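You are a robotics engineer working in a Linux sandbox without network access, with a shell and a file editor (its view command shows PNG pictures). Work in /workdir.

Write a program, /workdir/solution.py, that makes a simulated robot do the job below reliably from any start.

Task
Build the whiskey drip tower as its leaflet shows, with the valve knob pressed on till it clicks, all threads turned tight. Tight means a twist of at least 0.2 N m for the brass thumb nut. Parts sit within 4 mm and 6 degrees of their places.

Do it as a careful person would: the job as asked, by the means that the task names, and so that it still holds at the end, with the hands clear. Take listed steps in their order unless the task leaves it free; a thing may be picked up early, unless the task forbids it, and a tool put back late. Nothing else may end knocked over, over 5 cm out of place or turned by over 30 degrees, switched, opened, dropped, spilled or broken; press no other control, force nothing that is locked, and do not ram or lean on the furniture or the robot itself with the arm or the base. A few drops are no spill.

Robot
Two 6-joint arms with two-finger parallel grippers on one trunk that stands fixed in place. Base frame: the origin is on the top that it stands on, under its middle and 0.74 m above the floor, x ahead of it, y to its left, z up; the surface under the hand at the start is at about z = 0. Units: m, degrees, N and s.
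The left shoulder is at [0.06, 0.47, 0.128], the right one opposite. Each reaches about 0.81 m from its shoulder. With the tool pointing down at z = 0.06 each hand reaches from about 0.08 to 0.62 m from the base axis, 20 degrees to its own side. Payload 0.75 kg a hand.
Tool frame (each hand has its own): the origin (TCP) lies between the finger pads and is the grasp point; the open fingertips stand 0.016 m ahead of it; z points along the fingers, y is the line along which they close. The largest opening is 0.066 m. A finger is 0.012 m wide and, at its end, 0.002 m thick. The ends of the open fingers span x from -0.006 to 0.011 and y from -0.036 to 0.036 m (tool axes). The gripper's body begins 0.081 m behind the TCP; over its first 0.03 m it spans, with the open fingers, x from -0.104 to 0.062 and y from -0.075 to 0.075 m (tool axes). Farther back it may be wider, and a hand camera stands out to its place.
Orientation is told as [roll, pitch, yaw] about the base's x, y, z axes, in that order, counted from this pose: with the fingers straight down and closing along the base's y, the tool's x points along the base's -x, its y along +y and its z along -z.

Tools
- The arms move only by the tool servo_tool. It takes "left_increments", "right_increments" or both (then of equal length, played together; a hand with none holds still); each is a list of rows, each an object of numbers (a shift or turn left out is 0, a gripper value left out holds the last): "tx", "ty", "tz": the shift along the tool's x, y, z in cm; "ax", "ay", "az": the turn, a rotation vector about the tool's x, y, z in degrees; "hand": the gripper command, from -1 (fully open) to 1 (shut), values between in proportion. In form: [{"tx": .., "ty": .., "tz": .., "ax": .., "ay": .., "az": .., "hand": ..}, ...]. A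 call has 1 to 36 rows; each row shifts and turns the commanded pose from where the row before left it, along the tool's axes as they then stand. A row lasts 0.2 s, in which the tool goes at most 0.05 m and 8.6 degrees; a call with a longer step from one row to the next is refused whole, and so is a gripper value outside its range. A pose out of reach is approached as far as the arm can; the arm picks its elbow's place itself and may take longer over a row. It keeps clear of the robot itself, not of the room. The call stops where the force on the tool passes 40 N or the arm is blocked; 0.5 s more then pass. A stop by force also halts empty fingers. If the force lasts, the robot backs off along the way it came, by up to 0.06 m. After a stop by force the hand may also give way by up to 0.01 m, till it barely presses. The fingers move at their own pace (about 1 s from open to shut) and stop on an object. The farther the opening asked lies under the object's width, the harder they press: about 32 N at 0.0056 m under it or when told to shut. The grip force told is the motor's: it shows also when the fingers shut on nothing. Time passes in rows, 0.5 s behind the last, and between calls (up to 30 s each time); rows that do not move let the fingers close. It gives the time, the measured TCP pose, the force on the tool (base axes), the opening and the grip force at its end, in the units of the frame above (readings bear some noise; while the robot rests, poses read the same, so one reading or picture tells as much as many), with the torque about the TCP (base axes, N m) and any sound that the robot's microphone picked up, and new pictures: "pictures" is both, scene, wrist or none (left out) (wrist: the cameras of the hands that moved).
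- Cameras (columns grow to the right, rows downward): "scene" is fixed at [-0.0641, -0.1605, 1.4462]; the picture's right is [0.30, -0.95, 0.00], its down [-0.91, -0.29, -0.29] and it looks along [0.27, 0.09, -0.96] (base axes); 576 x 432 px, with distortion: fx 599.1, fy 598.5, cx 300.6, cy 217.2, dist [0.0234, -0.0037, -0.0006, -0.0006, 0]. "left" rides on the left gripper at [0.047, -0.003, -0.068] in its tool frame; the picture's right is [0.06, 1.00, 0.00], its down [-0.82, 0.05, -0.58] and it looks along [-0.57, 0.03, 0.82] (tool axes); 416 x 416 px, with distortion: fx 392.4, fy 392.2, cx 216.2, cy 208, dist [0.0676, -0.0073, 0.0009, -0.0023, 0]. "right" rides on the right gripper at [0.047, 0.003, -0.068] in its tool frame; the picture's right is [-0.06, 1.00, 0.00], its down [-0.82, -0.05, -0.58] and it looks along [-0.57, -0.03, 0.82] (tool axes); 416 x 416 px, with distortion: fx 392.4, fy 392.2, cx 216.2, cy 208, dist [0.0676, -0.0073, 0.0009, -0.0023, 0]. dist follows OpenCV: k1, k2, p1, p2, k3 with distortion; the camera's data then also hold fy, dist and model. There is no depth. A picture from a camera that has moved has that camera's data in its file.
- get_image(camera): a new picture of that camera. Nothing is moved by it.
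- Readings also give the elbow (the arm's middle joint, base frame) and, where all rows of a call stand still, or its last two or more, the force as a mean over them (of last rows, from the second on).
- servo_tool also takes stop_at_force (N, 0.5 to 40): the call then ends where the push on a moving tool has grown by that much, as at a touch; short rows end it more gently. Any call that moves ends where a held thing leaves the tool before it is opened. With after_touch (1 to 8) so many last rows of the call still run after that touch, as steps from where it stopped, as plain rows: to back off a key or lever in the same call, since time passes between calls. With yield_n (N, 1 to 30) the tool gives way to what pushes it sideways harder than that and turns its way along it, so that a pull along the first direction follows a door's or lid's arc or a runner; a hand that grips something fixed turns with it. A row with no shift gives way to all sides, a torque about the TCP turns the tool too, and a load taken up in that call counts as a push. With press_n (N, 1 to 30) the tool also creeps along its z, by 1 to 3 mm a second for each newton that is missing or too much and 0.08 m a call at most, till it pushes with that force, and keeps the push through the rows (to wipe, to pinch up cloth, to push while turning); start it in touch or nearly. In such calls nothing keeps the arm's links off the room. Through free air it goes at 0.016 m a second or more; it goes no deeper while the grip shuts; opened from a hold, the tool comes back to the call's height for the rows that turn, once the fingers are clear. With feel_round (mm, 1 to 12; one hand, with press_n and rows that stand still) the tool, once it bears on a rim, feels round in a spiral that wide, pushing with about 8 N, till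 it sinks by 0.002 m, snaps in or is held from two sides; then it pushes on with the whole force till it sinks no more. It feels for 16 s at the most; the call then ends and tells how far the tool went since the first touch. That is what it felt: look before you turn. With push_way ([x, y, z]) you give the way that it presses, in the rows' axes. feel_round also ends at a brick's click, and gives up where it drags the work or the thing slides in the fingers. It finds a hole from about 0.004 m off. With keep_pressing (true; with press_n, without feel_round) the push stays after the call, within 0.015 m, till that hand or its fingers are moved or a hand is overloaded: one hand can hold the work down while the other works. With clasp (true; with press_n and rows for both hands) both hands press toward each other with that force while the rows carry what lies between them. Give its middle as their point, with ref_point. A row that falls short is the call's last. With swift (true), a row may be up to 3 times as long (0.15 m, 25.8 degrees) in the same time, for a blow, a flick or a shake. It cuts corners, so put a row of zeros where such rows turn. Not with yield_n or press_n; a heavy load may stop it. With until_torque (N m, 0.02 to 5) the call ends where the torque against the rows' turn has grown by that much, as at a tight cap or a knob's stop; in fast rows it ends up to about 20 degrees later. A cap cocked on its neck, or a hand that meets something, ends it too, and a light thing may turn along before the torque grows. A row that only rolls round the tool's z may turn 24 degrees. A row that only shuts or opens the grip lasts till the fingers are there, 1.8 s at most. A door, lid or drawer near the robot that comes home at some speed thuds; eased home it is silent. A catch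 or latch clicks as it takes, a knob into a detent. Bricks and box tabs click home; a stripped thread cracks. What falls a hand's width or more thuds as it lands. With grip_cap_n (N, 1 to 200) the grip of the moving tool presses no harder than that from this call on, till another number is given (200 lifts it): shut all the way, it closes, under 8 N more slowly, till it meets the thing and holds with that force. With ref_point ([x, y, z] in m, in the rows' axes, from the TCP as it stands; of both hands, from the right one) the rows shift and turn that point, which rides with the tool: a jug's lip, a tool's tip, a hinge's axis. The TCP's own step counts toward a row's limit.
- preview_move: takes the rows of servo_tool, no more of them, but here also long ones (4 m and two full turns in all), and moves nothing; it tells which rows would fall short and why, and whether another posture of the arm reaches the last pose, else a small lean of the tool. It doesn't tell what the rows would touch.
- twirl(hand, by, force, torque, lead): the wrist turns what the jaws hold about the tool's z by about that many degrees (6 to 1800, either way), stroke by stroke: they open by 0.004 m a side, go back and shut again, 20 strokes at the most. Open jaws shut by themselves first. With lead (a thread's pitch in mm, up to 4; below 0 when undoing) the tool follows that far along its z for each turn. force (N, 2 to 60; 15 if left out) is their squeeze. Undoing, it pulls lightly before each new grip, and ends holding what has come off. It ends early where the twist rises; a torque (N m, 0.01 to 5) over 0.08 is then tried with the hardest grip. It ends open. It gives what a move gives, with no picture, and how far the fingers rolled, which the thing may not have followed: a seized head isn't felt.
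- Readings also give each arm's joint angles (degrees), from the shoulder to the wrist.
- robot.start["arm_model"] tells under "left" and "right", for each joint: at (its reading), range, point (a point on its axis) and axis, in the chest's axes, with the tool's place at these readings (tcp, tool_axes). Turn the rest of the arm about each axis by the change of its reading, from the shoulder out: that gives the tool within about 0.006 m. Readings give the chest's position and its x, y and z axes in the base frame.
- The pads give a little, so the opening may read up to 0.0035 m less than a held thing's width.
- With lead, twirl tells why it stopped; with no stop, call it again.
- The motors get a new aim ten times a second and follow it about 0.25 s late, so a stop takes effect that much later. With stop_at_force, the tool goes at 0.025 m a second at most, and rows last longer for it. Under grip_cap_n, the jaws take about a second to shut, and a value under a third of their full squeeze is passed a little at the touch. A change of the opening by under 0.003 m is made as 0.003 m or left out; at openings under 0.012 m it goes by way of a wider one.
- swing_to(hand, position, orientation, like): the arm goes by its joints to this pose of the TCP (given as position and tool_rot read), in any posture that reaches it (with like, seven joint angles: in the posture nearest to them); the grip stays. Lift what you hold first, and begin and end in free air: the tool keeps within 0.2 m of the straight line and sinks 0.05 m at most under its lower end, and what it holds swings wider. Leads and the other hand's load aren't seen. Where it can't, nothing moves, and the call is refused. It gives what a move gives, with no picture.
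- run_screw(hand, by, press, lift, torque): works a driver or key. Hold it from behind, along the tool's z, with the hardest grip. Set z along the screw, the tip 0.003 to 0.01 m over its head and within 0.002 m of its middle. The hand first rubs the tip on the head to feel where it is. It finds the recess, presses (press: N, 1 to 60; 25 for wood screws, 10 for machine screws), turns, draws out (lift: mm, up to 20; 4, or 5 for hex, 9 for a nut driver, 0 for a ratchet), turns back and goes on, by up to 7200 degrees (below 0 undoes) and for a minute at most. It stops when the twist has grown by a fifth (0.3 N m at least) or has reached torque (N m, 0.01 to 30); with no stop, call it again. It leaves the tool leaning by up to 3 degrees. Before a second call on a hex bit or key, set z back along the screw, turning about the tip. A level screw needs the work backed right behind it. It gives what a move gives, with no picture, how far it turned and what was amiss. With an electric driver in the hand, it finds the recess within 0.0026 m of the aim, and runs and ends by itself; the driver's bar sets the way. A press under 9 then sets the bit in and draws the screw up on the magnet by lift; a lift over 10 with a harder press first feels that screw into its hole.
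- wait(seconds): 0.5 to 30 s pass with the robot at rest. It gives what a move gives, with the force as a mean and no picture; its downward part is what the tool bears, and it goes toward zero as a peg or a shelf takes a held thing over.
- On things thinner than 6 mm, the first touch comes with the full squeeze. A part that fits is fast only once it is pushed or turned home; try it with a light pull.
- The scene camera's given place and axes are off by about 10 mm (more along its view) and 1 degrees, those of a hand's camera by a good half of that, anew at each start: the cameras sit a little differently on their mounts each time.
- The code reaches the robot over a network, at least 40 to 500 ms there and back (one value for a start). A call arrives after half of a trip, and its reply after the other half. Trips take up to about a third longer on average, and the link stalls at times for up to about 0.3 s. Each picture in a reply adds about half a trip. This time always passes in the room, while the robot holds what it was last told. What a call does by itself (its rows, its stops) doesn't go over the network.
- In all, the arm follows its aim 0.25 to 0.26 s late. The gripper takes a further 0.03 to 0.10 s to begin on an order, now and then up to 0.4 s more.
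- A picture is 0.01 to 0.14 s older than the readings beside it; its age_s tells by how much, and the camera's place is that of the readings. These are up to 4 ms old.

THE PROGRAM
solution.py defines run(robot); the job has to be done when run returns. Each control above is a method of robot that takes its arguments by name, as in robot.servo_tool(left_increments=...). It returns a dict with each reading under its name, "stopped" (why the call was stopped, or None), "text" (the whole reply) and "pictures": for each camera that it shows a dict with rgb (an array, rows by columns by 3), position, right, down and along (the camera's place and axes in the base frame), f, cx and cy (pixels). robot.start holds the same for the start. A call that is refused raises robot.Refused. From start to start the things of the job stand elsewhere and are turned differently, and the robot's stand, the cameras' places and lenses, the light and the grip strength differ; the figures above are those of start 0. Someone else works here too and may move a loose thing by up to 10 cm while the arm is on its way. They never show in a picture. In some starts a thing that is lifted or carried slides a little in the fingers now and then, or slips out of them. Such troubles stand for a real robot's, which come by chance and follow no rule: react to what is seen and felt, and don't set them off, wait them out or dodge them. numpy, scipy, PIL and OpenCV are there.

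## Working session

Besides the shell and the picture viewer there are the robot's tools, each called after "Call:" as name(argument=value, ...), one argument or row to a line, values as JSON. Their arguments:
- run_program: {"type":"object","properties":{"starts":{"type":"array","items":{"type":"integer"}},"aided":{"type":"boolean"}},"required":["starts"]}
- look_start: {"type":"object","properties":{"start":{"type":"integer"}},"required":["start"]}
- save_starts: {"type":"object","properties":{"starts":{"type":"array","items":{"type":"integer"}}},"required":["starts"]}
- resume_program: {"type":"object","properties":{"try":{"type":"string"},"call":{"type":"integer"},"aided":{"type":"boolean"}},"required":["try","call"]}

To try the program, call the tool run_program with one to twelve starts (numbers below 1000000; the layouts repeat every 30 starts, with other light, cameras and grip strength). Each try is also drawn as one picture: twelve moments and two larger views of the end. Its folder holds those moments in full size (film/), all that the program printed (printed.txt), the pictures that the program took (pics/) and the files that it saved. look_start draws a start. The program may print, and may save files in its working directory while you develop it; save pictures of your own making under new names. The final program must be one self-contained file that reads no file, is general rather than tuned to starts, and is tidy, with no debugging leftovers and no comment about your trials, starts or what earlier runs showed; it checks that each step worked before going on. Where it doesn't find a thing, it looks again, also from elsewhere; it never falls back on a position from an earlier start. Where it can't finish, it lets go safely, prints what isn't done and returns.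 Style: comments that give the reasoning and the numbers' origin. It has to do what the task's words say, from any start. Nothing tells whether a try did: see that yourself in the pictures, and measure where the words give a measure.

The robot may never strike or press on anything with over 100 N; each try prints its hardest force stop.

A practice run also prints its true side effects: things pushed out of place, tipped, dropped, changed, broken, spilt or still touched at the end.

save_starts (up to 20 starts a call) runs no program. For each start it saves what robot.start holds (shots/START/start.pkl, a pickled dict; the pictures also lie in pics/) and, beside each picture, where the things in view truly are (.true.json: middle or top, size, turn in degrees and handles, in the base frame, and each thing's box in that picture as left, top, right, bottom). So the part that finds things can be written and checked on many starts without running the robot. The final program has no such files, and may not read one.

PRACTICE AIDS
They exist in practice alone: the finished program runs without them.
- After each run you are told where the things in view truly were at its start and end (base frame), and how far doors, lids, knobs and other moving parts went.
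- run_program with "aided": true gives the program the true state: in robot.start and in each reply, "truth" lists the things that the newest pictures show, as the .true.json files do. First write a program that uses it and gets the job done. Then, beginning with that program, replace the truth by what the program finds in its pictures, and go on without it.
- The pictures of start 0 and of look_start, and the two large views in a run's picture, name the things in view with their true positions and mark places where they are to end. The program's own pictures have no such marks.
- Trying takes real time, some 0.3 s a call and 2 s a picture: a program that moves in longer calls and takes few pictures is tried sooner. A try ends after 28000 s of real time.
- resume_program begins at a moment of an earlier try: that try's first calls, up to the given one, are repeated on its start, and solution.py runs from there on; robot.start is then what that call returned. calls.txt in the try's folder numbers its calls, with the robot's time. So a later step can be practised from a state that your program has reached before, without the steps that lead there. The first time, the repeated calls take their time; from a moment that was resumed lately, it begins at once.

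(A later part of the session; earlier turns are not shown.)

```bash
cd /workdir; cat src/f_room.py; tail -20 runs/055_start232/calls.txt | cut -c1-200; cat runs/055_start232/printed.txt
```

```text
# ---------------------------------------------------------------- keeping clear

def drum(pose, radius, bottom, top):
    """An obstacle: a cylinder along the z of `pose`."""
    return pose @ frame((0, 0, (bottom + top) / 2)), (radius, 0.0, (top - bottom) / 2)


def block(pose, low, high):
    """An obstacle: a box between two corners given in the axes of `pose`."""
    low, high = np.array(low, float), np.array(high, float)
    return pose @ frame((low + high) / 2), tuple((high - low) / 2)


def distances(points, solids):
    """How far each point is outside the nearest of the solids."""
    points = points.astype(np.float32)
    nearest = np.full(points.shape[:-1], 1.0, np.float32)
    flat = points.reshape(-1, 3)
    low, high = flat.min(0) - 0.08, flat.max(0) + 0.08
    for pose, half in solids:
        extent = abs(pose[:3, :3]) @ (half[0], half[1] or half[0], half[2])
        if (pose[:3, 3] + extent < low).any() or (pose[:3, 3] - extent > high).any():
            continue
        x, y, z = abs(pose[:3, :3].T.astype(np.float32) @ (flat - pose[:3, 3].astype(np.float32)).T)
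        over = [x - half[0], y - half[1]] if half[1] else [np.sqrt(x * x + y * y) - half[0]]
        over.append(z - half[2])
        outside = np.sqrt(sum(np.maximum(side, 0) ** 2 for side in over))
        np.minimum(nearest, (outside + np.minimum(np.maximum.reduce(over), 0)).reshape(nearest.shape), out=nearest)
    return nearest


# Balls (x, y, z, radius in mm, tool axes) that cover the gripper, as measured in pictures of it.
# A finger's y counts from its pad.
FINGER_BALLS = np.array([(side * x, y, z, radius) for side in (-1, 1) for x, y, z, radius in (
    (3.5, 1.5, 15, 2), (5, 3, 9, 3), (7.5, 4.5, 1, 4.5), (8.5, 7, -9, 7), (9, 11, -21, 9),
    (12, 15, -35, 12), (13, 16, -49, 12), (7, 15, -64, 12))]) * MM
BODY_BALLS = np.array(
    [(x, y, -86, 16) for x in (-14, 6) for y in (-62, -44, -26, -9, 9, 26, 44, 62)]         # the rail
    + [(-27, 0, -90, 18), (25, 0, -86, 15), (50, 0, -76, 12), (50, 0, -88, 13)]             # plate, camera
    + [(x, y, z, 17) for x in (-101, -78) for y in (-11, 11) for z in (-106, -124)]         # the block opposite
    + [(-52, 0, -112, 20), (-15, 0, -115, 31), (0, 0, -150, 36), (0, 0, -195, 42)]) * MM    # motor and wrist
ARM_RADIUS = 0.04
MARGINS = (0.022, 0.011, 0.006, 0.003)      # how far a way through free air keeps from things, if it can


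def hand_balls(opening):
    one = FINGER_BALLS + (0, opening / 2, 0, 0)
    return np.vstack([one, one * (1, -1, 1, 1), BODY_BALLS])


def arm_balls(arm, joints, opening, load_balls=None):
    """Centres (poses x balls x 3) and radii of the balls that cover an arm and what it holds."""
    elbow, wrist, _ = arm.chain(joints + arm.offset)
    balls = hand_balls(opening) if load_balls is None else np.vstack([hand_balls(opening), load_balls])
    links = [elbow + share * (wrist - elbow) for share in np.linspace(0, 0.85, 6)]
    # The upper arm runs straight out and only then bends toward the elbow.
    upper = (turn(2, arm.side * joints[:, 0]) @ turn(1, joints[:, 1]))[..., 2]
    links += [arm.shoulder + reach * upper for reach in (0.16, 0.23, 0.3)]
    centres = np.concatenate([carry(arm.tool_at(joints), balls[:, :3]), np.stack(links, 1)], 1)
    return centres, np.r_[balls[:, 3], [ARM_RADIUS] * 5, 0.035, 0.045, 0.05, 0.055]


def arm_solids(arm, joints):
    """An arm as an obstacle to the other one, and to its sight."""
    elbow, wrist, _ = arm.chain(joints + arm.offset)
    tool, pad = arm.tool_at(joints), arm.opening / 2
    fingers = [block(tool @ turn_pose(side), (-x, pad + inner, back), (x, pad + outer, front))
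               for side in (0, math.pi) for x, inner, outer, back, front in
               np.array([(9, 0, 6, 4, 17), (14, 0, 14, -18, 4), (24, 3, 27, -72, -18)]) * MM]
    return fingers + [block(tool, (-0.03, -0.077, -0.097), (0.03, 0.077, -0.07)),
                      block(tool, (0, -0.012, -0.1), (0.064, 0.012, -0.066)),
                      block(tool, (-0.118, -0.028, -0.14), (0, 0.028, -0.09)), drum(tool, 0.045, -0.24, -0.09),
                      drum(frame(elbow, upright_to(wrist - elbow)), ARM_RADIUS, -0.04, FOREARM)]


class Room:
    """All that an arm must not touch, and ways around it."""

    def __init__(self, arms):
        self.arms = arms
        self.parts = []
        here = np.eye(4)
        # The table, the walls that close in on it, the camera mast, and the room that the robot keeps around the
        # arms' bases (as preview_move tells).
        self.fixed = [block(here, (-1, -1, -1), (2, 1, 0)), block(here, (0.69, -1, -1), (2, 1, 2)),
                      block(here, (-1, 0.62, -1), (2, 2, 2)), block(here, (-1, -2, -1), (2, -0.58, 2)),
                      drum(here, 0.055, 0, 0.03), drum(here, 0.035, 0, 2)]
        self.fixed += [drum(frame(arm.shoulder * (1, 1, 0)), radius, 0, top)
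                       for arm in arms for radius, top in ((0.113, 0.086), (0.075, 0.16))]
        self.pegs = []      # what the decks and spacers come on
        self.unseen = []    # stand-ins for things that have not been looked at yet
        self.bumps = []     # (arm, posture) where something unknown was met

    def known(self):
        """The parts, but for the trays, that stand where they are thought to."""
        return [part for part in self.parts
                if not part.astray and part.shape is not TRAY and all(part is not arm.load for arm in self.arms)]

    def off_trays(self, points):
        """How far points are from being over a tray; below zero if they are."""
        return distances(points, [block(part.pose, TRAY.plate[0] - UP, TRAY.plate[1] + UP)
                                  for part in self.parts if part.shape is TRAY])

    def solids(self, arm, without=()):
        solids = self.fixed + self.pegs
        for part in self.parts:
            if part not in without and all(part is not each.load for each in self.arms):
                solids = solids + part.shape.solids(part.pose)
        for other in self.arms:
            if other is not arm:
                solids = solids + arm_solids(other, other.joints)
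                if other.load and other.load not in without:
                    solids = solids + other.load.shape.solids(other.tool @ other.hold)
        return solids

    def ball_gaps(self, arm, joints, opening=None, load_balls=None, without=()):
        """How far each ball of an arm is from anything, for a stack of postures; -1 where a joint is out of range."""
        joints = np.asarray(joints, float)
        flat = joints.reshape(-1, 6)
        opening = arm.opening if opening is None else opening
        gaps = np.full((len(flat), len(arm_balls(arm, np.zeros((1, 6)), opening, load_balls)[1])), -1.0)
        usable = np.flatnonzero(arm.in_range(flat, 4 * DEG))
        solids = self.solids(arm, without) + self.unseen
        for first in range(0, len(usable), 400):
            some = usable[first:first + 400]
            centres, radii = arm_balls(arm, flat[some], opening, load_balls)
            gaps[some] = distances(centres, solids) - radii
        return gaps.reshape(joints.shape[:-1] + gaps.shape[-1:])

    def gaps(self, arm, joints, **options):
        return self.ball_gaps(arm, joints, **options).min(-1)

    def crowding(self, arm, joints, opening, without=()):
        """A cost for working in each of a stack of postures: near 0 in the open, infinite where it cannot be done."""
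        gaps = self.ball_gaps(arm, joints, opening, without=without)
        # The fingertips are placed to a millimetre or so; the rest of the hand and the arm are known less well.
        needed = np.full(gaps.shape[-1], 12 * MM)
        balls = hand_balls(opening)
        needed[:len(balls)] = 1 * MM + 0.025 * length(balls[:, ::2][:, :2] - (0, 0.016))
        ease = np.maximum(gaps / needed, -2)
        spare = np.minimum(joints - JOINT_LOW, JOINT_HIGH - joints)
        cost = np.exp(0.7 * (1 - ease)).max(-1) + 0.1 * np.exp(0.7 * (1 - ease)).sum(-1)
        cost = cost + np.exp(-np.maximum(spare, 0) / (7 * DEG)).sum(-1) + 12 * np.maximum(1 - ease.min(-1), 0)
        # A load that sits 2 degrees askew in the hand moves the wrist by about 8 mm, so that much reach is kept spare.
        cost = cost + 2.5 * np.exp((length(arm.chain(joints)[1] - arm.shoulder) - FULL_REACH) / (8 * MM))
        # The balls err on the large side, so a slight overlap is dear but not ruled out.
        return np.where((gaps > 0.5 * needed - 2 * MM).all(-1) & arm.in_range(joints), cost, np.inf)

    def route(self, arm, start, goal, margin):
        """Corners of a free way in joint space: the shortest through a handful of lifted postures."""
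        load_balls = arm.load.shape.balls(arm.hold) if arm.load else None
        ends = arm.tool_at(np.array([start, goal]))
        end_gaps = np.maximum(self.gaps(arm, [start, goal], load_balls=load_balls), -0.012)

        def free(joints):
            # Next to its ends a way may pass as near to things as the ends themselves do; a narrow one, all along.
            away = length(arm.tool_at(joints)[:, None, :3, 3] - ends[:, :3, 3])
            needed = np.minimum(margin, (end_gaps - 1 * MM + min(12 * margin - 0.03, 0.15) * away).min(1))
            for bumped, posture in self.bumps:
                needed[(bumped is arm) & (abs(joints - posture)[:, :5].max(1) < 4 * DEG)] = np.inf
            return self.gaps(arm, joints, load_balls=load_balls) >= needed

        lifted = [raised(end @ frame((0, 0, -back)), up) for end in ends
                  for back in (0, 0.05, 0.11) for up in (0, 0.03, 0.06, 0.11, 0.18, 0.26) if back or up]
        lifted += [frame(up * UP - back * unit(end[:3, 2] * (1, 1, 0))) @ end for end in ends
                   for back in (0.05, 0.11) for up in (0.01, 0.03, 0.06, 0.11)]
        nodes = arm.joints_for(np.array(lifted))
        chance = np.random.default_rng(0)
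        blocked, passed = set(), set()
        nodes = np.vstack([start, goal, nodes[arm.in_range(nodes) & free(np.nan_to_num(nodes))]])
        for _ in range(4):
            tips = arm.tool_at(nodes)[:, :3, 3]
            # Going along low down counts for more, since things there may have been moved unseen.
            low = np.clip(1.2 - np.minimum(tips[:, None, 2], tips[:, 2]) / 0.15, 0, 1)
            cost = (length(tips[:, None] - tips) + 3 * low * length(tips[:, None, :2] - tips[:, :2])
                    + 0.15 * abs(nodes[:, None] - nodes).max(-1) + 0.03)
            for _ in range(120):
                for i, j in blocked:
                    cost[i, j] = cost[j, i] = 0
                _, before = csgraph.dijkstra(cost, indices=0, return_predecessors=True)
                if before[1] < 0:
                    break
                way = [1]
                while way[0]:
                    way.insert(0, before[way[0]])
                for i, j in zip(way, way[1:]):
                    if (i, j) not in passed:
                        count = 3 + int(max(length(tips[i] - tips[j]) / max(0.7 * margin, 0.006),
                                            abs(nodes[i] - nodes[j]).max() / (2.5 * DEG)))
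                        if not free(np.linspace(nodes[i], nodes[j], count)[1:-1]).all():
                            blocked.add((i, j))
                            break
                        passed.add((i, j))
                else:
                    return nodes[way[1:]]
            extra = start + chance.random((60, 1)) * (goal - start) + chance.normal(size=(60, 6)) * 0.45
            extra = extra[arm.in_range(extra)]
            nodes = np.vstack([nodes, extra[free(extra)][:14]])
        return None

    def travel(self, arm, goal, margins=MARGINS):
        """Takes an arm through free air to a posture; a narrow way is taken slowly, with a stop at each corner."""
        for margin in margins:
            corners = self.route(arm, arm.joints, goal, margin)
            if corners is not None:
                break
        else:
            raise NoWay("no free way for the %s arm" % arm.name)
        say('      travel', arm.name, len(corners), margin) if margin < 0.02 else 0 #D
        for leg in corners[:, None] if arm.load or margin < 0.02 else [corners]:
            path = np.vstack([arm.joints, arm.paced(leg, min(1.4 * margin + 0.005, 0.03))])
            try:
                arm.follow(path[1:])
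            except Stopped as stop:
                if arm.load and not arm.holding:
                    raise
                reached = length(path - arm.joints).argmin()
                self.bumps.append((arm, path[min(reached + 1, len(path) - 1)]))
                arm.follow(arm.paced(path[reached::-1][:4], 0.015))
                raise NoWay(str(stop))

    def viewpoints(self, arm, target, ranges, elevations, margin=0.018, without=(), width=0.015):
        """Free postures whose camera has `target` in its middle and in plain sight; and their ways of looking."""
        heading, elevation, roll, distance = (grid.ravel() for grid in np.meshgrid(
            np.arange(0, 360, 20) * DEG, np.array(elevations) * DEG, np.arange(0, 360, 45) * DEG, ranges))
        axes = turn(2, heading) @ turn(1, math.pi / 2 + elevation) @ turn(2, roll)
        eyes = target - axes[..., 2] * distance[:, None]
        joints = arm.joints_for(frame(eyes, axes) @ inverse(arm.mount))
        good = np.flatnonzero(arm.in_range(joints) & (abs(joints[:, 3]) < 100 * DEG))
        if len(good):
            share = np.linspace(0.1, 0.85, 14)[:, None, None]
            sight = distances(eyes[good] + share * (target - eyes[good]), self.solids(arm, without))
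            good = good[(sight > width * share[..., 0]).all(0)]
        if len(good):
            good = good[self.gaps(arm, joints[good]) > margin]
        return joints[good], axes[good, :, 2]
1036 2044.4 s servo_tool
1037 2046.5 s servo_tool
1038 2046.6 s get_image
1039 2048.6 s servo_tool
1040 2049.8 s servo_tool
1041 2052.7 s servo_tool
1042 2052.8 s get_image
1043 2058.4 s servo_tool
1044 2058.5 s get_image
1045 2061.5 s wait
1046 2064.2 s wait
1047 2066.8 s wait
1048 2069.5 s wait
1049 2072.1 s wait
1050 2074.8 s wait
1051 2077.4 s wait
1052 2080.2 s wait
1053 2083.0 s wait
1054 2085.7 s wait
1055 2088.7 s servo_tool
Giving up: no free way for the left arm
Not done: brass thumb nut, brass thumb nut, amber whiskey tank, valve rod, tank lid, black valve knob
```

```bash
cd /workdir; cat src/p_job.py; grep -n "travel\|def park\|def find_tower" src/*.py
```

```text
# ---------------------------------------------------------------- the job

# The leaflet's order. Heights follow from the parts' forms, counted from the table. A rod has two edges: its tip,
# and the end of its thread.
ROD = (250, 229.5)
STEPS = ([Step(FLASK, FOOT, (0, 0), 18, [24])] + [Step(SHORT, FOOT, rod, 18, ROD) for rod in ROD_PLACES]
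         + [Step(DECK, FOOT, (0, 0), 106, ROD), Step(JAR, DECK, (0, 0), 92, [92 + COLLAR / MM], clear=114),
            Step(FILTER, JAR, (0, 0), 118, [162]), Step(BASKET, FILTER, (0, 0), 122, [194, 162], clear=196),
            Step(SPREADER, FILTER, (0, 0), 178, [194], clear=196)]
         + [Step(LONG, FOOT, rod, 114, ROD) for rod in ROD_PLACES] + [Step(DECK, FOOT, (0, 0), 222, ROD)]
         + [Step(NUT, FOOT, rod, 237, [250]) for rod in ROD_PLACES]
         + [Step(TANK, DECK, (0, 0), 208, [208 + COLLAR / MM], clear=230),
            Step(VALVE, TANK, (0, 0), 223, [232], clear=290), Step(LID, TANK, (0, 0), 283, [314, 304, 290]),
            Step(KNOB, VALVE, (0, 0), 304, [314])])
TRIES = 8           # at one step, before the job is given up
PATIENCE = 8000     # seconds after which a trouble is not tried again; the whole job takes about 3500


class Builder(Turner):
    def __init__(self, robot):
        super().__init__(robot)
        self.secured = set()    # the steps whose nut is tight, or whose knob has clicked
        self.plan = None        # the one that is being carried out
        self.weighed = set()    # (step, part) for which it has been worked out whether the part is in the way

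    def is_placed(self, step):
        return step in self.placed and self.placed[step].fitted

    def is_done(self, step):
        return self.is_placed(step) and (step in self.secured or step.shape not in (NUT, KNOB))

    def next_step(self):
        return next((step for step in STEPS if not self.is_done(step)), None)

    def over_tower(self, pose):
        return length((pose[:3, 3] - self.foot.pose[:3, 3])[:2]) < 0.085

    def set_aside(self, arm):
        """Puts the load down on the handiest free spot that there is a way to; upright, if the grasp allows that.
        If no spot is roomy enough, it goes back to where it came from."""
        for on_side in (False, True):
            places = self.free_places(arm.load, on_side) or [Place(arm.load.pose)]
            for place in sorted(places, key=lambda place: self.best_tool(arm, place)[1])[:3]:
                with contextlib.suppress(NoWay):
                    return self.put_down(arm, place) if arm.load else None
        raise NoWay("the load cannot be put down")

    def calm(self, step, keep=False):
        """After a trouble: takes both hands away, and puts down what is held, unless it is kept for another go."""
        self.link.call("wait", seconds=1)
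        self.shaken = True
        for arm in sorted(self.arms, key=lambda arm: arm.load is not None):
            arm.stay()
            if arm.holding and not (arm.load.shape is KNOB and self.link.clicked):
                height = self.height_over(arm, self.seat_of(step))
                if self.over_tower(arm.tool @ arm.hold) and height < step.clear + 0.01:
                    self.lift_off(arm, step)
                if keep:
                    continue
                self.set_aside(arm)
            elif arm.load:
                part, pose = arm.load, arm.tool @ arm.hold
                part.pose = self.seat_of(step) if self.over_tower(pose) else frame(pose[:3, 3] * (1, 1, 0))
                part.astray, arm.load = True, None
                arm.grip(min(OPEN, arm.grasp.width + 0.008))
            elif arm.width < OPEN - 2 * MM and self.link.reading[arm.name + "_grip_force"] > 5:
                arm.grip(min(OPEN, arm.width + 0.01))
            if arm.tool[2, 3] < 0.15 or self.room.gaps(arm, arm.joints) < 0.015:
                self.withdraw(arm)
            self.park(arm)

    def find_caught(self, part, step, views):
        """Looks for a part at all heights of its way onto its seat: upright, or else askew."""
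        seat, heights = self.seat_of(step), np.arange(0, step.clear + 0.004, 0.004)
        poses, hiding = [raised(seat, height) for height in heights], self.hiding(part, amber=True)
        if part.shape is VALVE:
            # Fallen into the tank, it stands on the floor, 10 mm up; it may lean on the rim, 20 mm out and 57 higher.
            stands = [(8, 0), (16, 0)] + [(out, math.atan2(20 - out, 57)) for out in (-18, -5, 8)]
            poses += [seat @ turn_pose(way * DEG) @ frame((out * MM, 0, 10 * MM), turn(1, lean))
                      for way in range(0, 360, 20) for out, lean in stands]
        best = max((fit([Guess(part.shape, pose, 2.5 * MM, 3 * DEG, hiding=hiding)], views)[0] for pose in poses),
                   key=lambda guess: guess.score)
        say('   caught?', (best.pose - seat)[:3, 3] / MM, 'tilt %.1f score %.2f' % (tilt_of(best.pose) / DEG, best.score)) #D
        shot('caught', views, [best]) #D
        if best.shows(0.72) and best.shows(0.6, views):
            return Part(part.shape, best.pose)
        askew = likeliest(part.shape, tiles_in(views, seat[:3, 3] + heights[:, None] * UP), views,
                          [each for each in self.room.known() if each.shape is part.shape])
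        return Part(part.shape, askew[0].pose) if askew and askew[0].score > 0.55 else None

    def recover(self, part, step):
        """Finds a part that has gone astray: on its seat, caught on the way there, or lying about."""
        found, keep_out = None, []
        if part.shape is step.shape and self.over_tower(part.pose):
            arm, seat = self.nearer_arm(part.middle), self.seat_of(step)
            keep_out = [drum(seat, part.shape.radius + 0.01, 0, step.clear + part.shape.height)]
            self.room.unseen = keep_out
            try:
                self.find_tower(arm)
                if self.inspect(step, part, arm):
                    return
                span = step.clear + part.shape.height
                views = self.watch(arm, carry(self.seat_of(step), span / 2 * UP), [part],
                                   (0.3, 0.36) if span > 0.15 else (0.2, 0.26))
                self.park(arm)
            finally:
                self.room.unseen = []
            found = self.find_caught(part, step, views)
        found = found or self.search(part.shape, part.middle, keep_out)
        self.room.parts.remove(part)
        self.take_in([found])

    def make_room(self, step):
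        """Before a deck goes on: a plan to move away a part that it would hem in, if there is one."""
        for part in self.room.parts if step.shape is DECK else ():
            if (part.shape in GRASPS and part.shape is not DECK and not part.fitted and (step, part) not in self.weighed
                    and length((part.middle - self.foot.middle)[:2]) < 0.22):
                self.weighed.add((step, part))
                due = max(i for i, each in enumerate(STEPS) if each.shape is part.shape)
                if plan := self.hemmed_in(part, STEPS[:due]):
                    return plan
        return None

    def decide(self, step):
        """The next move. If there is none, the parts may not lie as was thought."""
        if not self.loose(step.shape):
            self.take_in([self.search(step.shape)])
        self.clear_away()
        with contextlib.suppress(NoWay):
            return self.make_room(step) or self.choose(step)
        faint = [part for part in self.loose(step.shape) if self.study(part) < plain_quality(step.shape)]
        for part in faint:
            if part.astray:
                self.recover(part, step)
        try:
            return self.choose(step)
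        except NoWay:
            # What shows only faintly and cannot be taken may well be something else, so it is looked for anew.
            for part in faint:
                part.astray = True
            raise

    def advance(self, step):
        """Makes one move toward having a step's part on its seat."""
        for part in [part for part in self.room.parts if part.astray]:
            self.recover(part, step)
        if self.shaken:
            arm = min(self.arms, key=lambda arm: (arm.load is not None, length(arm.tool[:3, 3] - self.foot.middle)))
            self.find_tower(arm)
            self.park(arm)
        if self.is_placed(step):
            return
        if not any(arm.load for arm in self.arms):
            self.plan = plan = self.decide(step)
            say('  plan', plan.part.shape.name.split()[-1], plan.arm.name, 'lean', plan.grasp.lean, 'w', plan.grasp.width / MM, 'cost %.1f' % plan.cost, 'fall', plan.place.fall, 'from', plan.part.pose[:3, 3] / MM, '' if plan.place.final else ('RELAY', plan.place.pose[:3, 3] / MM)) #D
            self.link.clicked = False
            if not self.pick(plan):
                say('  MOVED') #D
                return
            if plan.place.final and self.carry_on(plan.arm, step, plan.place.fall):
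                return
            plan.arm.glide(raised(plan.arm.tool, self.lift_for(plan.part, plan.arm.tool @ plan.arm.hold)))
        if self.plan.place.final:
            self.install(self.plan.arm, step, self.plan.place.fall)
        else:
            self.put_down(self.plan.arm, self.plan.place)

    def attempt(self, step):
        for _ in range(7):
            self.advance(step)
            if self.is_placed(step):
                break
        else:
            raise Trouble("the %s cannot be taken as it has to be" % step.shape.name)
        self.plan = None
        if step.shape is NUT:
            self.tighten(self.placed[step])
        if step.shape is KNOB and not self.link.clicked:
            self.placed.pop(step).fitted = False
            raise Trouble("the knob sits on its stem but has not clicked")
        self.secured.add(step)

    def take_home(self, arm, step, seat, fall):
        """Takes a guided load the rest of its way and lets go; tells whether it did.

        One that jams high up is never let go, since it would perch or fall far. One that jams just over its seat is
        let go, to be taken afresh, since pulling it off could lift what it is wedged on.
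        """
        if step.shape in (KNOB, SPREADER):
            # A push fit takes up to 25 N. Only its click tells that the knob is home.
            self.push(arm, seat, -0.01 if step.shape is KNOB else 0.5 * MM, 32 if step.shape is KNOB else 24)
        elif not self.lower(arm, seat, fall) and self.height_over(arm, seat) > min(step.gates[-1] - 2 * MM, 0.015):
            return False
        part = self.release(arm)
        self.withdraw(arm)
        part.pose, part.astray = seat, True
        if not self.inspect(step, part, arm, seat):
            raise Trouble("the %s is not on its seat" % part.shape.name)
        return True

    def carry_on(self, arm, step, fall):
        """If the part just gripped was caught on the way to its seat, takes it on from there; tells whether it did."""
        pose, seat = arm.load.pose, self.seat_of(step)
        x, y, height = pose[:3, 3] - seat[:3, 3]
        return (math.hypot(x, y) < 5 * MM and -4 * MM < height < step.clear - MM and tilt_of(pose) < 10 * DEG
                and self.take_home(arm, step, frame(pose[:3, 3] - height * UP, turn(2, yaw_of(pose))), fall))

    def install(self, arm, step, fall):
        """Puts the load on its seat."""
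        for _ in range(3):
            seat = self.line_up(arm, step, Place(self.seat_of(step), step.clear, fall))
            if seat is None:
                continue
            if (all(self.pass_gate(arm, seat, gate, guided=gate < step.gates[0]) for gate in step.gates)
                    and self.take_home(arm, step, seat, fall)):
                return
            self.lift_off(arm, step)
        raise Trouble("the %s does not go on" % step.shape.name)

    def build(self):
        """Works at the first step that is not done, until all are or one has failed too often."""
        failures, troubled = dict.fromkeys(STEPS, 0), None
        while step := self.next_step():
            say('STEP', STEPS.index(step), step.shape.name, 't=%.0f' % self.link.reading['t']) #D
            if STEPS.index(step) >= LAST: return #D
            try:
                if troubled:
                    # Every other time the load stays in the hand, since putting it down has risks of its own.
                    self.calm(troubled, keep=troubled is step and failures[step] % 2 == 1)
                    troubled = None
                self.attempt(step)
                self.failed = []
                keep(self, 'done%d' % STEPS.index(step)) #D
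            except Trouble as trouble:
                say('  TROUBLE', trouble) #D
                keep(self, 'trouble') #D
                troubled = troubled or step
                if self.plan and self.plan not in self.failed:
                    self.failed.append(self.plan)
                failures[step] += 1
                if failures[step] == TRIES or self.link.reading["t"] > PATIENCE:
                    raise

    def stand_back(self):
        """Leaves both hands empty and clear, as far as that can still be done."""
        step = self.next_step() or STEPS[-1]
        for _ in range(3):
            with contextlib.suppress(Trouble):
                return self.calm(step)
        # With no way to a free spot, a load is eased down onto whatever is under it.
        for arm in self.arms:
            with contextlib.suppress(Trouble):
                while arm.load:
                    height = arm.tool[2, 3]
                    arm.press(-UP, 3, rows=15)
                    if arm.tool[2, 3] > height - 0.01:
                        self.release(arm)
                self.withdraw(arm)


def run(robot):
    builder = Builder(robot)
    try:
        builder.survey()
        builder.build()
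    except Trouble as trouble:
        print("Giving up:", trouble)
    builder.stand_back()
    left = [step.shape.name for step in STEPS if not builder.is_done(step)]
    print("Not done: " + ", ".join(left) if left else "The drip tower is built.")
src/f_room.py:203:    def travel(self, arm, goal, margins=MARGINS):
src/f_room.py:211:        say('      travel', arm.name, len(corners), margin) if margin < 0.02 else 0 #D
src/k_survey.py:33:    def park(self, arm):
src/k_survey.py:37:            self.room.travel(arm, home)
src/k_survey.py:60:                self.room.travel(arm, postures[best])
src/k_survey.py:83:                self.room.travel(arm, postures[best], MARGINS if tries > 1 and not views else MARGINS[:1])
src/k_survey.py:125:                self.room.travel(arm, joints)
src/k_survey.py:193:    def find_tower(self, arm):
src/n_act.py:73:        self.room.travel(arm, arm.joints_for(aimed @ frame((0, 0, -RUN_IN))))
src/n_act.py:160:                self.room.travel(arm, arm.joints_for(above))
src/o_turn.py:99:        self.room.travel(arm, arm.joints_for(tools(0) @ frame((0, 0, -RUN_IN))))
```

```bash
cd /workdir; sed -n 1,240p src/k_survey.py; grep -n "def withdraw" -A28 src/*.py; cat ck.py
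```

```text
# ---------------------------------------------------------------- getting to know the bench

ROD_TIP = 0.25
TALLEST_LOOSE = 0.125       # a long spacer on its tray, and a little more


def plain_quality(shape):
    """How well a part has to show in close pictures to be beyond doubt; edges of other things stay under this."""
    return 0.36 if shape.glassy else 0.62 if shape in STUBBY else 0.54


class Bench:
    """The arms, what they know of the bench, and how they look at it."""

    def __init__(self, robot):
        self.link = Link(robot)
        self.arms = [Arm(self.link, name) for name in ("left", "right")]
        self.room = Room(self.arms)
        self.foot = None
        self.shaken = False     # whether the tower may have been pushed since it was last found
        self.marks = []     # the slab's speckles in some views: places in the foot's axes, and descriptors
        self.finds = collections.defaultdict(list)      # for each shape, where searches have found one

    def other(self, arm):
        return self.arms[arm is self.arms[0]]

    def nearer_arm(self, point):
        """The arm that is nearer to a point, unless it holds something."""
        return min(self.arms, key=lambda arm: (arm.load is not None, length(arm.shoulder - point)))

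    def park(self, arm):
        """High over the arm's own end of the table, out of the other one's way."""
        home = arm.joints_for(frame((0.33, -0.41 * arm.side, 0.33), leaning(math.pi, -10 * DEG)))
        if abs(arm.joints - home).max() > 4 * DEG:
            self.room.travel(arm, home)

    def rise(self, arm):
        """The hands start lower than the rods' tips, so they go straight up, leaning as far as the reach asks."""
        start = arm.tool
        outward = unit((start[:3, 3] - arm.shoulder) * (1, 1, 0))
        for lean in range(0, 60, 8):
            goal = frame((*start[:2, 3], 0.32), nudge(np.r_[0, 0, 0, np.cross(outward, UP) * lean * DEG])[:3, :3]
                         @ start[:3, :3])
            path = arm.straight(goal)
            if arm.in_range(path, 8 * DEG).all() and arm.in_range(path[-1]):
                arm.follow(arm.paced(path, 0.02))
                return
        raise Trouble("the %s hand cannot rise" % arm.name)

    def look_at(self, arm, target, ranges, elevations, prefer=None, **options):
        """A picture of `target` from the handiest free posture; `prefer` adds a cost to (postures, ways of looking)."""
        postures, sights = self.room.viewpoints(arm, np.asarray(target, float), ranges, elevations, **options)
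        cost = 0.25 * abs(postures - arm.joints).max(1) + 0.1 * abs(postures[:, 3])
        if prefer:
            cost += prefer(postures, sights)
        for best in np.argsort(cost)[:4]:
            try:
                self.room.travel(arm, postures[best])
            except NoWay:
                continue
            return arm.look()
        return None

    def watch(self, arm, point, without, ranges=(0.16, 0.2, 0.25), elevations=(8, 20, 35, 50)):
        """Two close pictures of a point, from ways as nearly level and as nearly square to each other as can be."""
        without = without + [part for part in self.room.parts if part.shape.glassy]
        if arm.opening < OPEN - 2 * MM:
            arm.grip(OPEN)
        postures, sights = self.room.viewpoints(arm, point, ranges, elevations, 0.026, without)
        eyes = (arm.tool_at(postures) @ arm.mount)[:, :3, 3]
        level = unit(sights * (1, 1, 0))
        cost = 1.5 * sights[:, 2] ** 2 + 5 * length(eyes - point) + 0.1 * abs(postures[:, 3])
        alike = 3 * (level @ level.T) ** 2 + 0.15 * abs(postures[:, None] - postures).max(-1, initial=0)
        ahead = (cost + alike).min(1, initial=np.inf)
        views = []
        for tries in range(min(7, len(postures))):
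            best = np.argmin(cost + ahead + 0.15 * abs(postures - arm.joints).max(1))
            cost[best] = np.inf
            try:
                # A narrow way is taken only if there is no other out of where the arm is.
                self.room.travel(arm, postures[best], MARGINS if tries > 1 and not views else MARGINS[:1])
            except NoWay:
                continue
            views.append(arm.look())
            ahead = alike[best]
            if len(views) == 2:
                break
        return views

    def overview(self, arm, spots):
        """Pictures from about 0.38 m up, as nearly straight down on each spot as the arm can get."""
        views = [self.look_at(arm, (x, y, 0.1), (0.28, 0.33), (85, 72, 60, 48), without=self.room.parts,
                              prefer=lambda _, sights: 1.5 * sights[:, 2]) for x, y in spots]
        return [view for view in views if view]

    def find_slab(self):
        """The slab's middle, to a few centimetres, since the cameras are not calibrated yet."""
        centre, half, pitch = np.array([0.38, 0.0]), 0.45, 1.5 * MM
        hits = looks = 0
        for y in (0.04, 0.26):
            for arm in self.arms:
                for view in self.overview(arm, [(x, -y * arm.side) for x in (0.44, 0.26)]):
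                    granite, seen = granite_in(view, centre, half, pitch)
                    hits, looks = hits + granite.astype(np.float32), looks + seen.astype(np.float32)
                self.park(arm)
            share = cv2.blur(hits / np.maximum(looks, 1), (100, 100))
            if share.max() > 0.5:
                rows, columns = np.nonzero(share > 0.9 * share.max())
                return np.r_[centre - half + pitch * np.array([columns.mean(), rows.mean()]), SLAB_TOP]
        raise Trouble("the foot is nowhere to be seen")

    def slab_views(self, arm, slab, count=7):
        """Views with the joints as unlike as can be, and the slab off the middle, which tells range from scale."""
        postures = np.vstack([self.room.viewpoints(arm, slab + 0.06 * turn(2, angle)[:, 0], (0.32, 0.42), (50, 68))[0]
                              for angle in np.arange(4) * math.pi / 2])
        chosen = [postures[np.argmin(length(postures - arm.joints))]]
        while len(chosen) < count:
            apart = length((postures[:, None] - np.array(chosen)) * (2, 2, 2, 1, 1, 0.7)).min(1)
            chosen.append(postures[np.argmax(apart)])
        views = []
        for joints in sorted(chosen, key=lambda joints: joints[5]):
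            try:
                self.room.travel(arm, joints)
            except NoWay:
                continue
            views.append(arm.look())
        return views

    def sweep(self, arm, shift=0.0):
        """Pictures of the arm's whole half of the table."""
        return self.overview(arm, [(x + shift, (shift - y) * arm.side) for row, y in enumerate((0.46, 0.33, 0.2, 0.06))
                                   for x in (0.14, 0.3, 0.45, 0.59)[::1 if row % 2 else -1]])

    def survey(self):
        """Calibrates both arms and finds the foot, the furniture and the parts."""
        here, room = np.eye(4), self.room
        for arm in self.arms:
            self.rise(arm)
        room.unseen = [block(here, (0.1, -0.3, 0), (0.8, 0.3, ROD_TIP + 0.01))]
        for arm in self.arms:
            self.park(arm)
        slab = self.find_slab()
        room.unseen = [block(here, (0.0, -0.38, 0), (0.8, 0.38, TALLEST_LOOSE)),
                       block(here, (0.15, -0.6, 0), (0.8, 0.6, TALLEST_LOOSE)),
                       block(here, (0.55, -0.32, 0), (0.8, 0.28, ROD_TIP + 0.02)), drum(frame(slab), 0.12, 0, ROD_TIP)]
        views = []
        for arm in self.arms:
            views += self.sweep(arm) + self.slab_views(arm, slab)
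            self.park(arm)
        for more in (10, 13, 0):
            near = [view for view in views if view.clear_at(view.project(slab))]
            used, left_over = calibrate(near, slab)
            say('calibrate', len(near), len(used), left_over / MM) #D
            if left_over < 0.25 * MM and all(sum(view.arm is arm for view in used) >= 5 for arm in self.arms):
                break
            if not more:
                raise Trouble("the cameras could not be calibrated")
            for arm in self.arms:
                views += self.slab_views(arm, slab, more)
                self.park(arm)
        for view in views:
            if view not in used:
                view.place()
        for view in views: vdump(view) #D
        self.foot = find_foot(near, slab)
        self.foot.fitted = True
        room.parts.append(self.foot)
        self.learn_slab(near)
        leaflet = find_leaflet(views)
        room.fixed[1:2] = leaflet[::-1]
        found = find_standing(KIT + [STAND] * 2, tiles_in(views, resting_places(room)), views, room.known())
        if on_tray := find_glass_tray(views, found):
            found = [part for part in found if part.shape not in (STAND, HELD_VALVE)] + on_tray
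        self.take_in(found)
        # A part that was overlooked could be run into long before its turn comes.
        for shape in (collections.Counter(KIT) - collections.Counter(part.shape for part in found)).elements():
            with contextlib.suppress(Trouble):
                self.take_in([self.search(shape, views=views)])
        if len(decks := [part for part in room.parts if part.shape is DECK]) == 2:
            tray, room.pegs = find_deck_tray(views, decks)
            room.parts.append(tray)
        room.unseen = []
        say('foot', self.foot.pose[:3, 3] / MM, yaw_of(self.foot.pose) / DEG, 'trays', [(p.pose[:2, 3] / MM, round(yaw_of(p.pose) / DEG)) for p in room.parts if p.shape is TRAY], 'parts', len(room.parts)) #D

    def learn_slab(self, views):
        middle = carry(self.foot.pose, (0, 0, SLAB_TOP))
        for view in views_of(views, middle, 4):
            bearings, descriptors = speckles(view, middle)
            self.marks.append((on_slab(inverse(self.foot.pose) @ view.pose, bearings), descriptors))

    def find_tower(self, arm):
        """Finds the foot again by its speckles, with all that stands on it, in case it has been pushed."""
        middle, pairs = carry(self.foot.pose, (0, 0, SLAB_TOP)), [np.zeros((0, 4))]
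        for ranges in ((0.28, 0.34), (0.42,)):
            for view in self.watch(arm, middle + 0.02 * UP, self.room.parts, ranges, (35, 50)):
                bearings, descriptors = speckles(view, middle, 0.22)
                for places, known in self.marks:
                    found = pair_up(known, descriptors)
                    pairs.append(np.c_[places[found[:, 0]], on_slab(view.pose, bearings[found[:, 1]])])
            before, now = np.hsplit(np.vstack(pairs), 2)
            matrix, agree = cv2.estimateAffinePartial2D(before / MM, now / MM) if len(now) > 60 else (None, None)
            if matrix is not None and agree.sum() > 60:
                rotation, agree = turn(2, yaw_of(matrix)), agree.ravel() > 0
                foot = frame((*(now - before @ rotation[:2, :2].T)[agree].mean(0), self.foot.pose[2, 3]), rotation)
                moved = foot @ inverse(self.foot.pose)
                say('   tower', (foot[:3, 3] - self.foot.pose[:3, 3]) / MM, 'yaw %.2f' % (yaw_of(moved) / DEG), agree.sum()) #D
                for part in self.room.parts:
                    if part.fitted:
                        part.pose = moved @ part.pose
                self.shaken = False
                return
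        raise Trouble("the foot does not show")

    def take_in(self, parts):
        for part in parts:
            if part.shape is HELD_VALVE:
                self.room.parts += [Part(HOLDER, part.pose), Part(VALVE, part.pose @ frame((0, 0, 3 * MM)))]
            else:
                self.room.parts.append(part)

    def hiding(self, shown, amber=False):
        """What may stand between a camera and a part; the tank, through which edges show but dimly, if asked to."""
        solids = [solid for part in self.room.known()
                  if part is not shown and (not part.shape.glassy or amber and part.shape is TANK)
                  for solid in part.shape.solids(part.pose)]
        return solids + [solid for arm in self.arms if arm.load for solid in arm_solids(arm, arm.joints)[:6]]

    def refit(self, part, views):
        """Takes a part's pose from pictures. It has to show in the newest one, or else it has gone astray."""
        shape, hiding = part.shape, self.hiding(part, amber=part.shape is VALVE)
        # One picture cannot tell the ways of lying apart.
        guess = best_lie(shape, part.pose, views, 2 * MM, hiding, rounds=0 if part.studied or len(views) < 2 else 4)
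        newest = fit([Guess(shape, guess.pose, 0.7 * MM, DEG, hiding=hiding)], views[-1:], (1.2, 0.8))[0]
        say('   refit', (carry(guess.pose, shape.middle) - part.middle) / MM, 'z %.1f' % (guess.pose[2, 3] / MM), 'tilt %.1f' % (tilt_of(guess.pose) / DEG), 'score %.2f %.2f q %.2f %.2f' % (guess.score, newest.score, guess.quality(views), newest.quality(views[-1:]))) #D
        shot('refit', views, [guess]) #D
        part.astray = not newest.shows(0.55 if shape in STUBBY or shape.glassy else 0.37, views[-1:])
        if not part.astray:
            part.pose = settled(shape, guess.pose)
src/n_act.py:284:    def withdraw(self, arm):
src/n_act.py-285-        """Takes an empty hand away from what is between or next to its fingers, in straight pieces, into the open."""
src/n_act.py-286-        for _ in range(4):
src/n_act.py-287-            tool = arm.tool
src/n_act.py-288-            back = -unit(tool[:3, 2] * (1, 1, 0))
src/n_act.py-289-            ways = (-tool[:3, 2], UP, UP - tool[:3, 2], back, back + 0.3 * UP)
src/n_act.py-290-            goals = [frame(0.04 * unit(way)) @ tool for way in ways]
src/n_act.py-291-            gaps = [self.room.gaps(arm, arm.joints_for(between(tool, goal, 5 * MM, DEG)[1:])) for goal in goals]
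src/n_act.py-292-            best = np.argmax([gap.min() + 0.1 * gap.mean() for gap in gaps])
src/n_act.py-293-            if gaps[best][-1] < self.room.gaps(arm, arm.joints) or gaps[best].min() < -0.5:
src/n_act.py-294-                return
src/n_act.py-295-            arm.glide(goals[best], 0.012)
src/n_act.py-296-            if gaps[best][-1] > 0.018:
src/n_act.py-297-                return
src/n_act.py-298-
src/n_act.py-299-    def clear_away(self):
src/n_act.py-300-        for arm in self.arms:
src/n_act.py-301-            if self.room.gaps(arm, arm.joints) < 0.015:
src/n_act.py-302-                self.withdraw(arm)
src/n_act.py-303-            self.park(arm)
src/n_act.py-304-
src/n_act.py-305-    def release(self, arm):
src/n_act.py-306-        """Opens the fingers so that they are as far from the load as from anything else."""
src/n_act.py-307-        part, plays = arm.load, np.array([8, 13, 18, 26]) * MM
src/n_act.py-308-        part.pose = arm.tool @ arm.hold
src/n_act.py-309-        openings = np.minimum(arm.grasp.width + plays, OPEN)
src/n_act.py-310-        room = [min(self.room.gaps(arm, arm.joints, opening=opening, without=[part]), (opening - arm.grasp.width) / 2)
src/n_act.py-311-                + 0.05 * opening for opening in openings]
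src/n_act.py-312-        arm.grip(openings[np.argmax(room)] if part.shape.round else openings[1])
from off import *
import __main__
class FakeLink:
    reading={}
def ck(run,tag,i=-1):
    f=sorted(glob.glob('/workdir/runs/%s/ck_%s_*'%(run,tag)),key=lambda f:float(f.split('_')[-1][:-4]))[i]
    class U(pickle.Unpickler):
        def persistent_load(self,k): return FakeLink() if k=='LINK' else STEPS[k] if isinstance(k,int) else SHAPES[k]
        def find_class(self,m,n): return getattr(sys.modules['off'],n) if m.startswith('<') else super().find_class(m,n)
    Arm.joints=property(lambda s:s.aim);Arm.width=property(lambda s:s.opening)
    b,x=U(open(f,'rb')).load()
    for k,v in dict(failed=[],shaken=False,plan=None,weighed=set(),finds=collections.defaultdict(list)).items(): b.__dict__.setdefault(k,v)
    for p in b.room.parts: p.__dict__.setdefault('studied',False)
    return b,x
```

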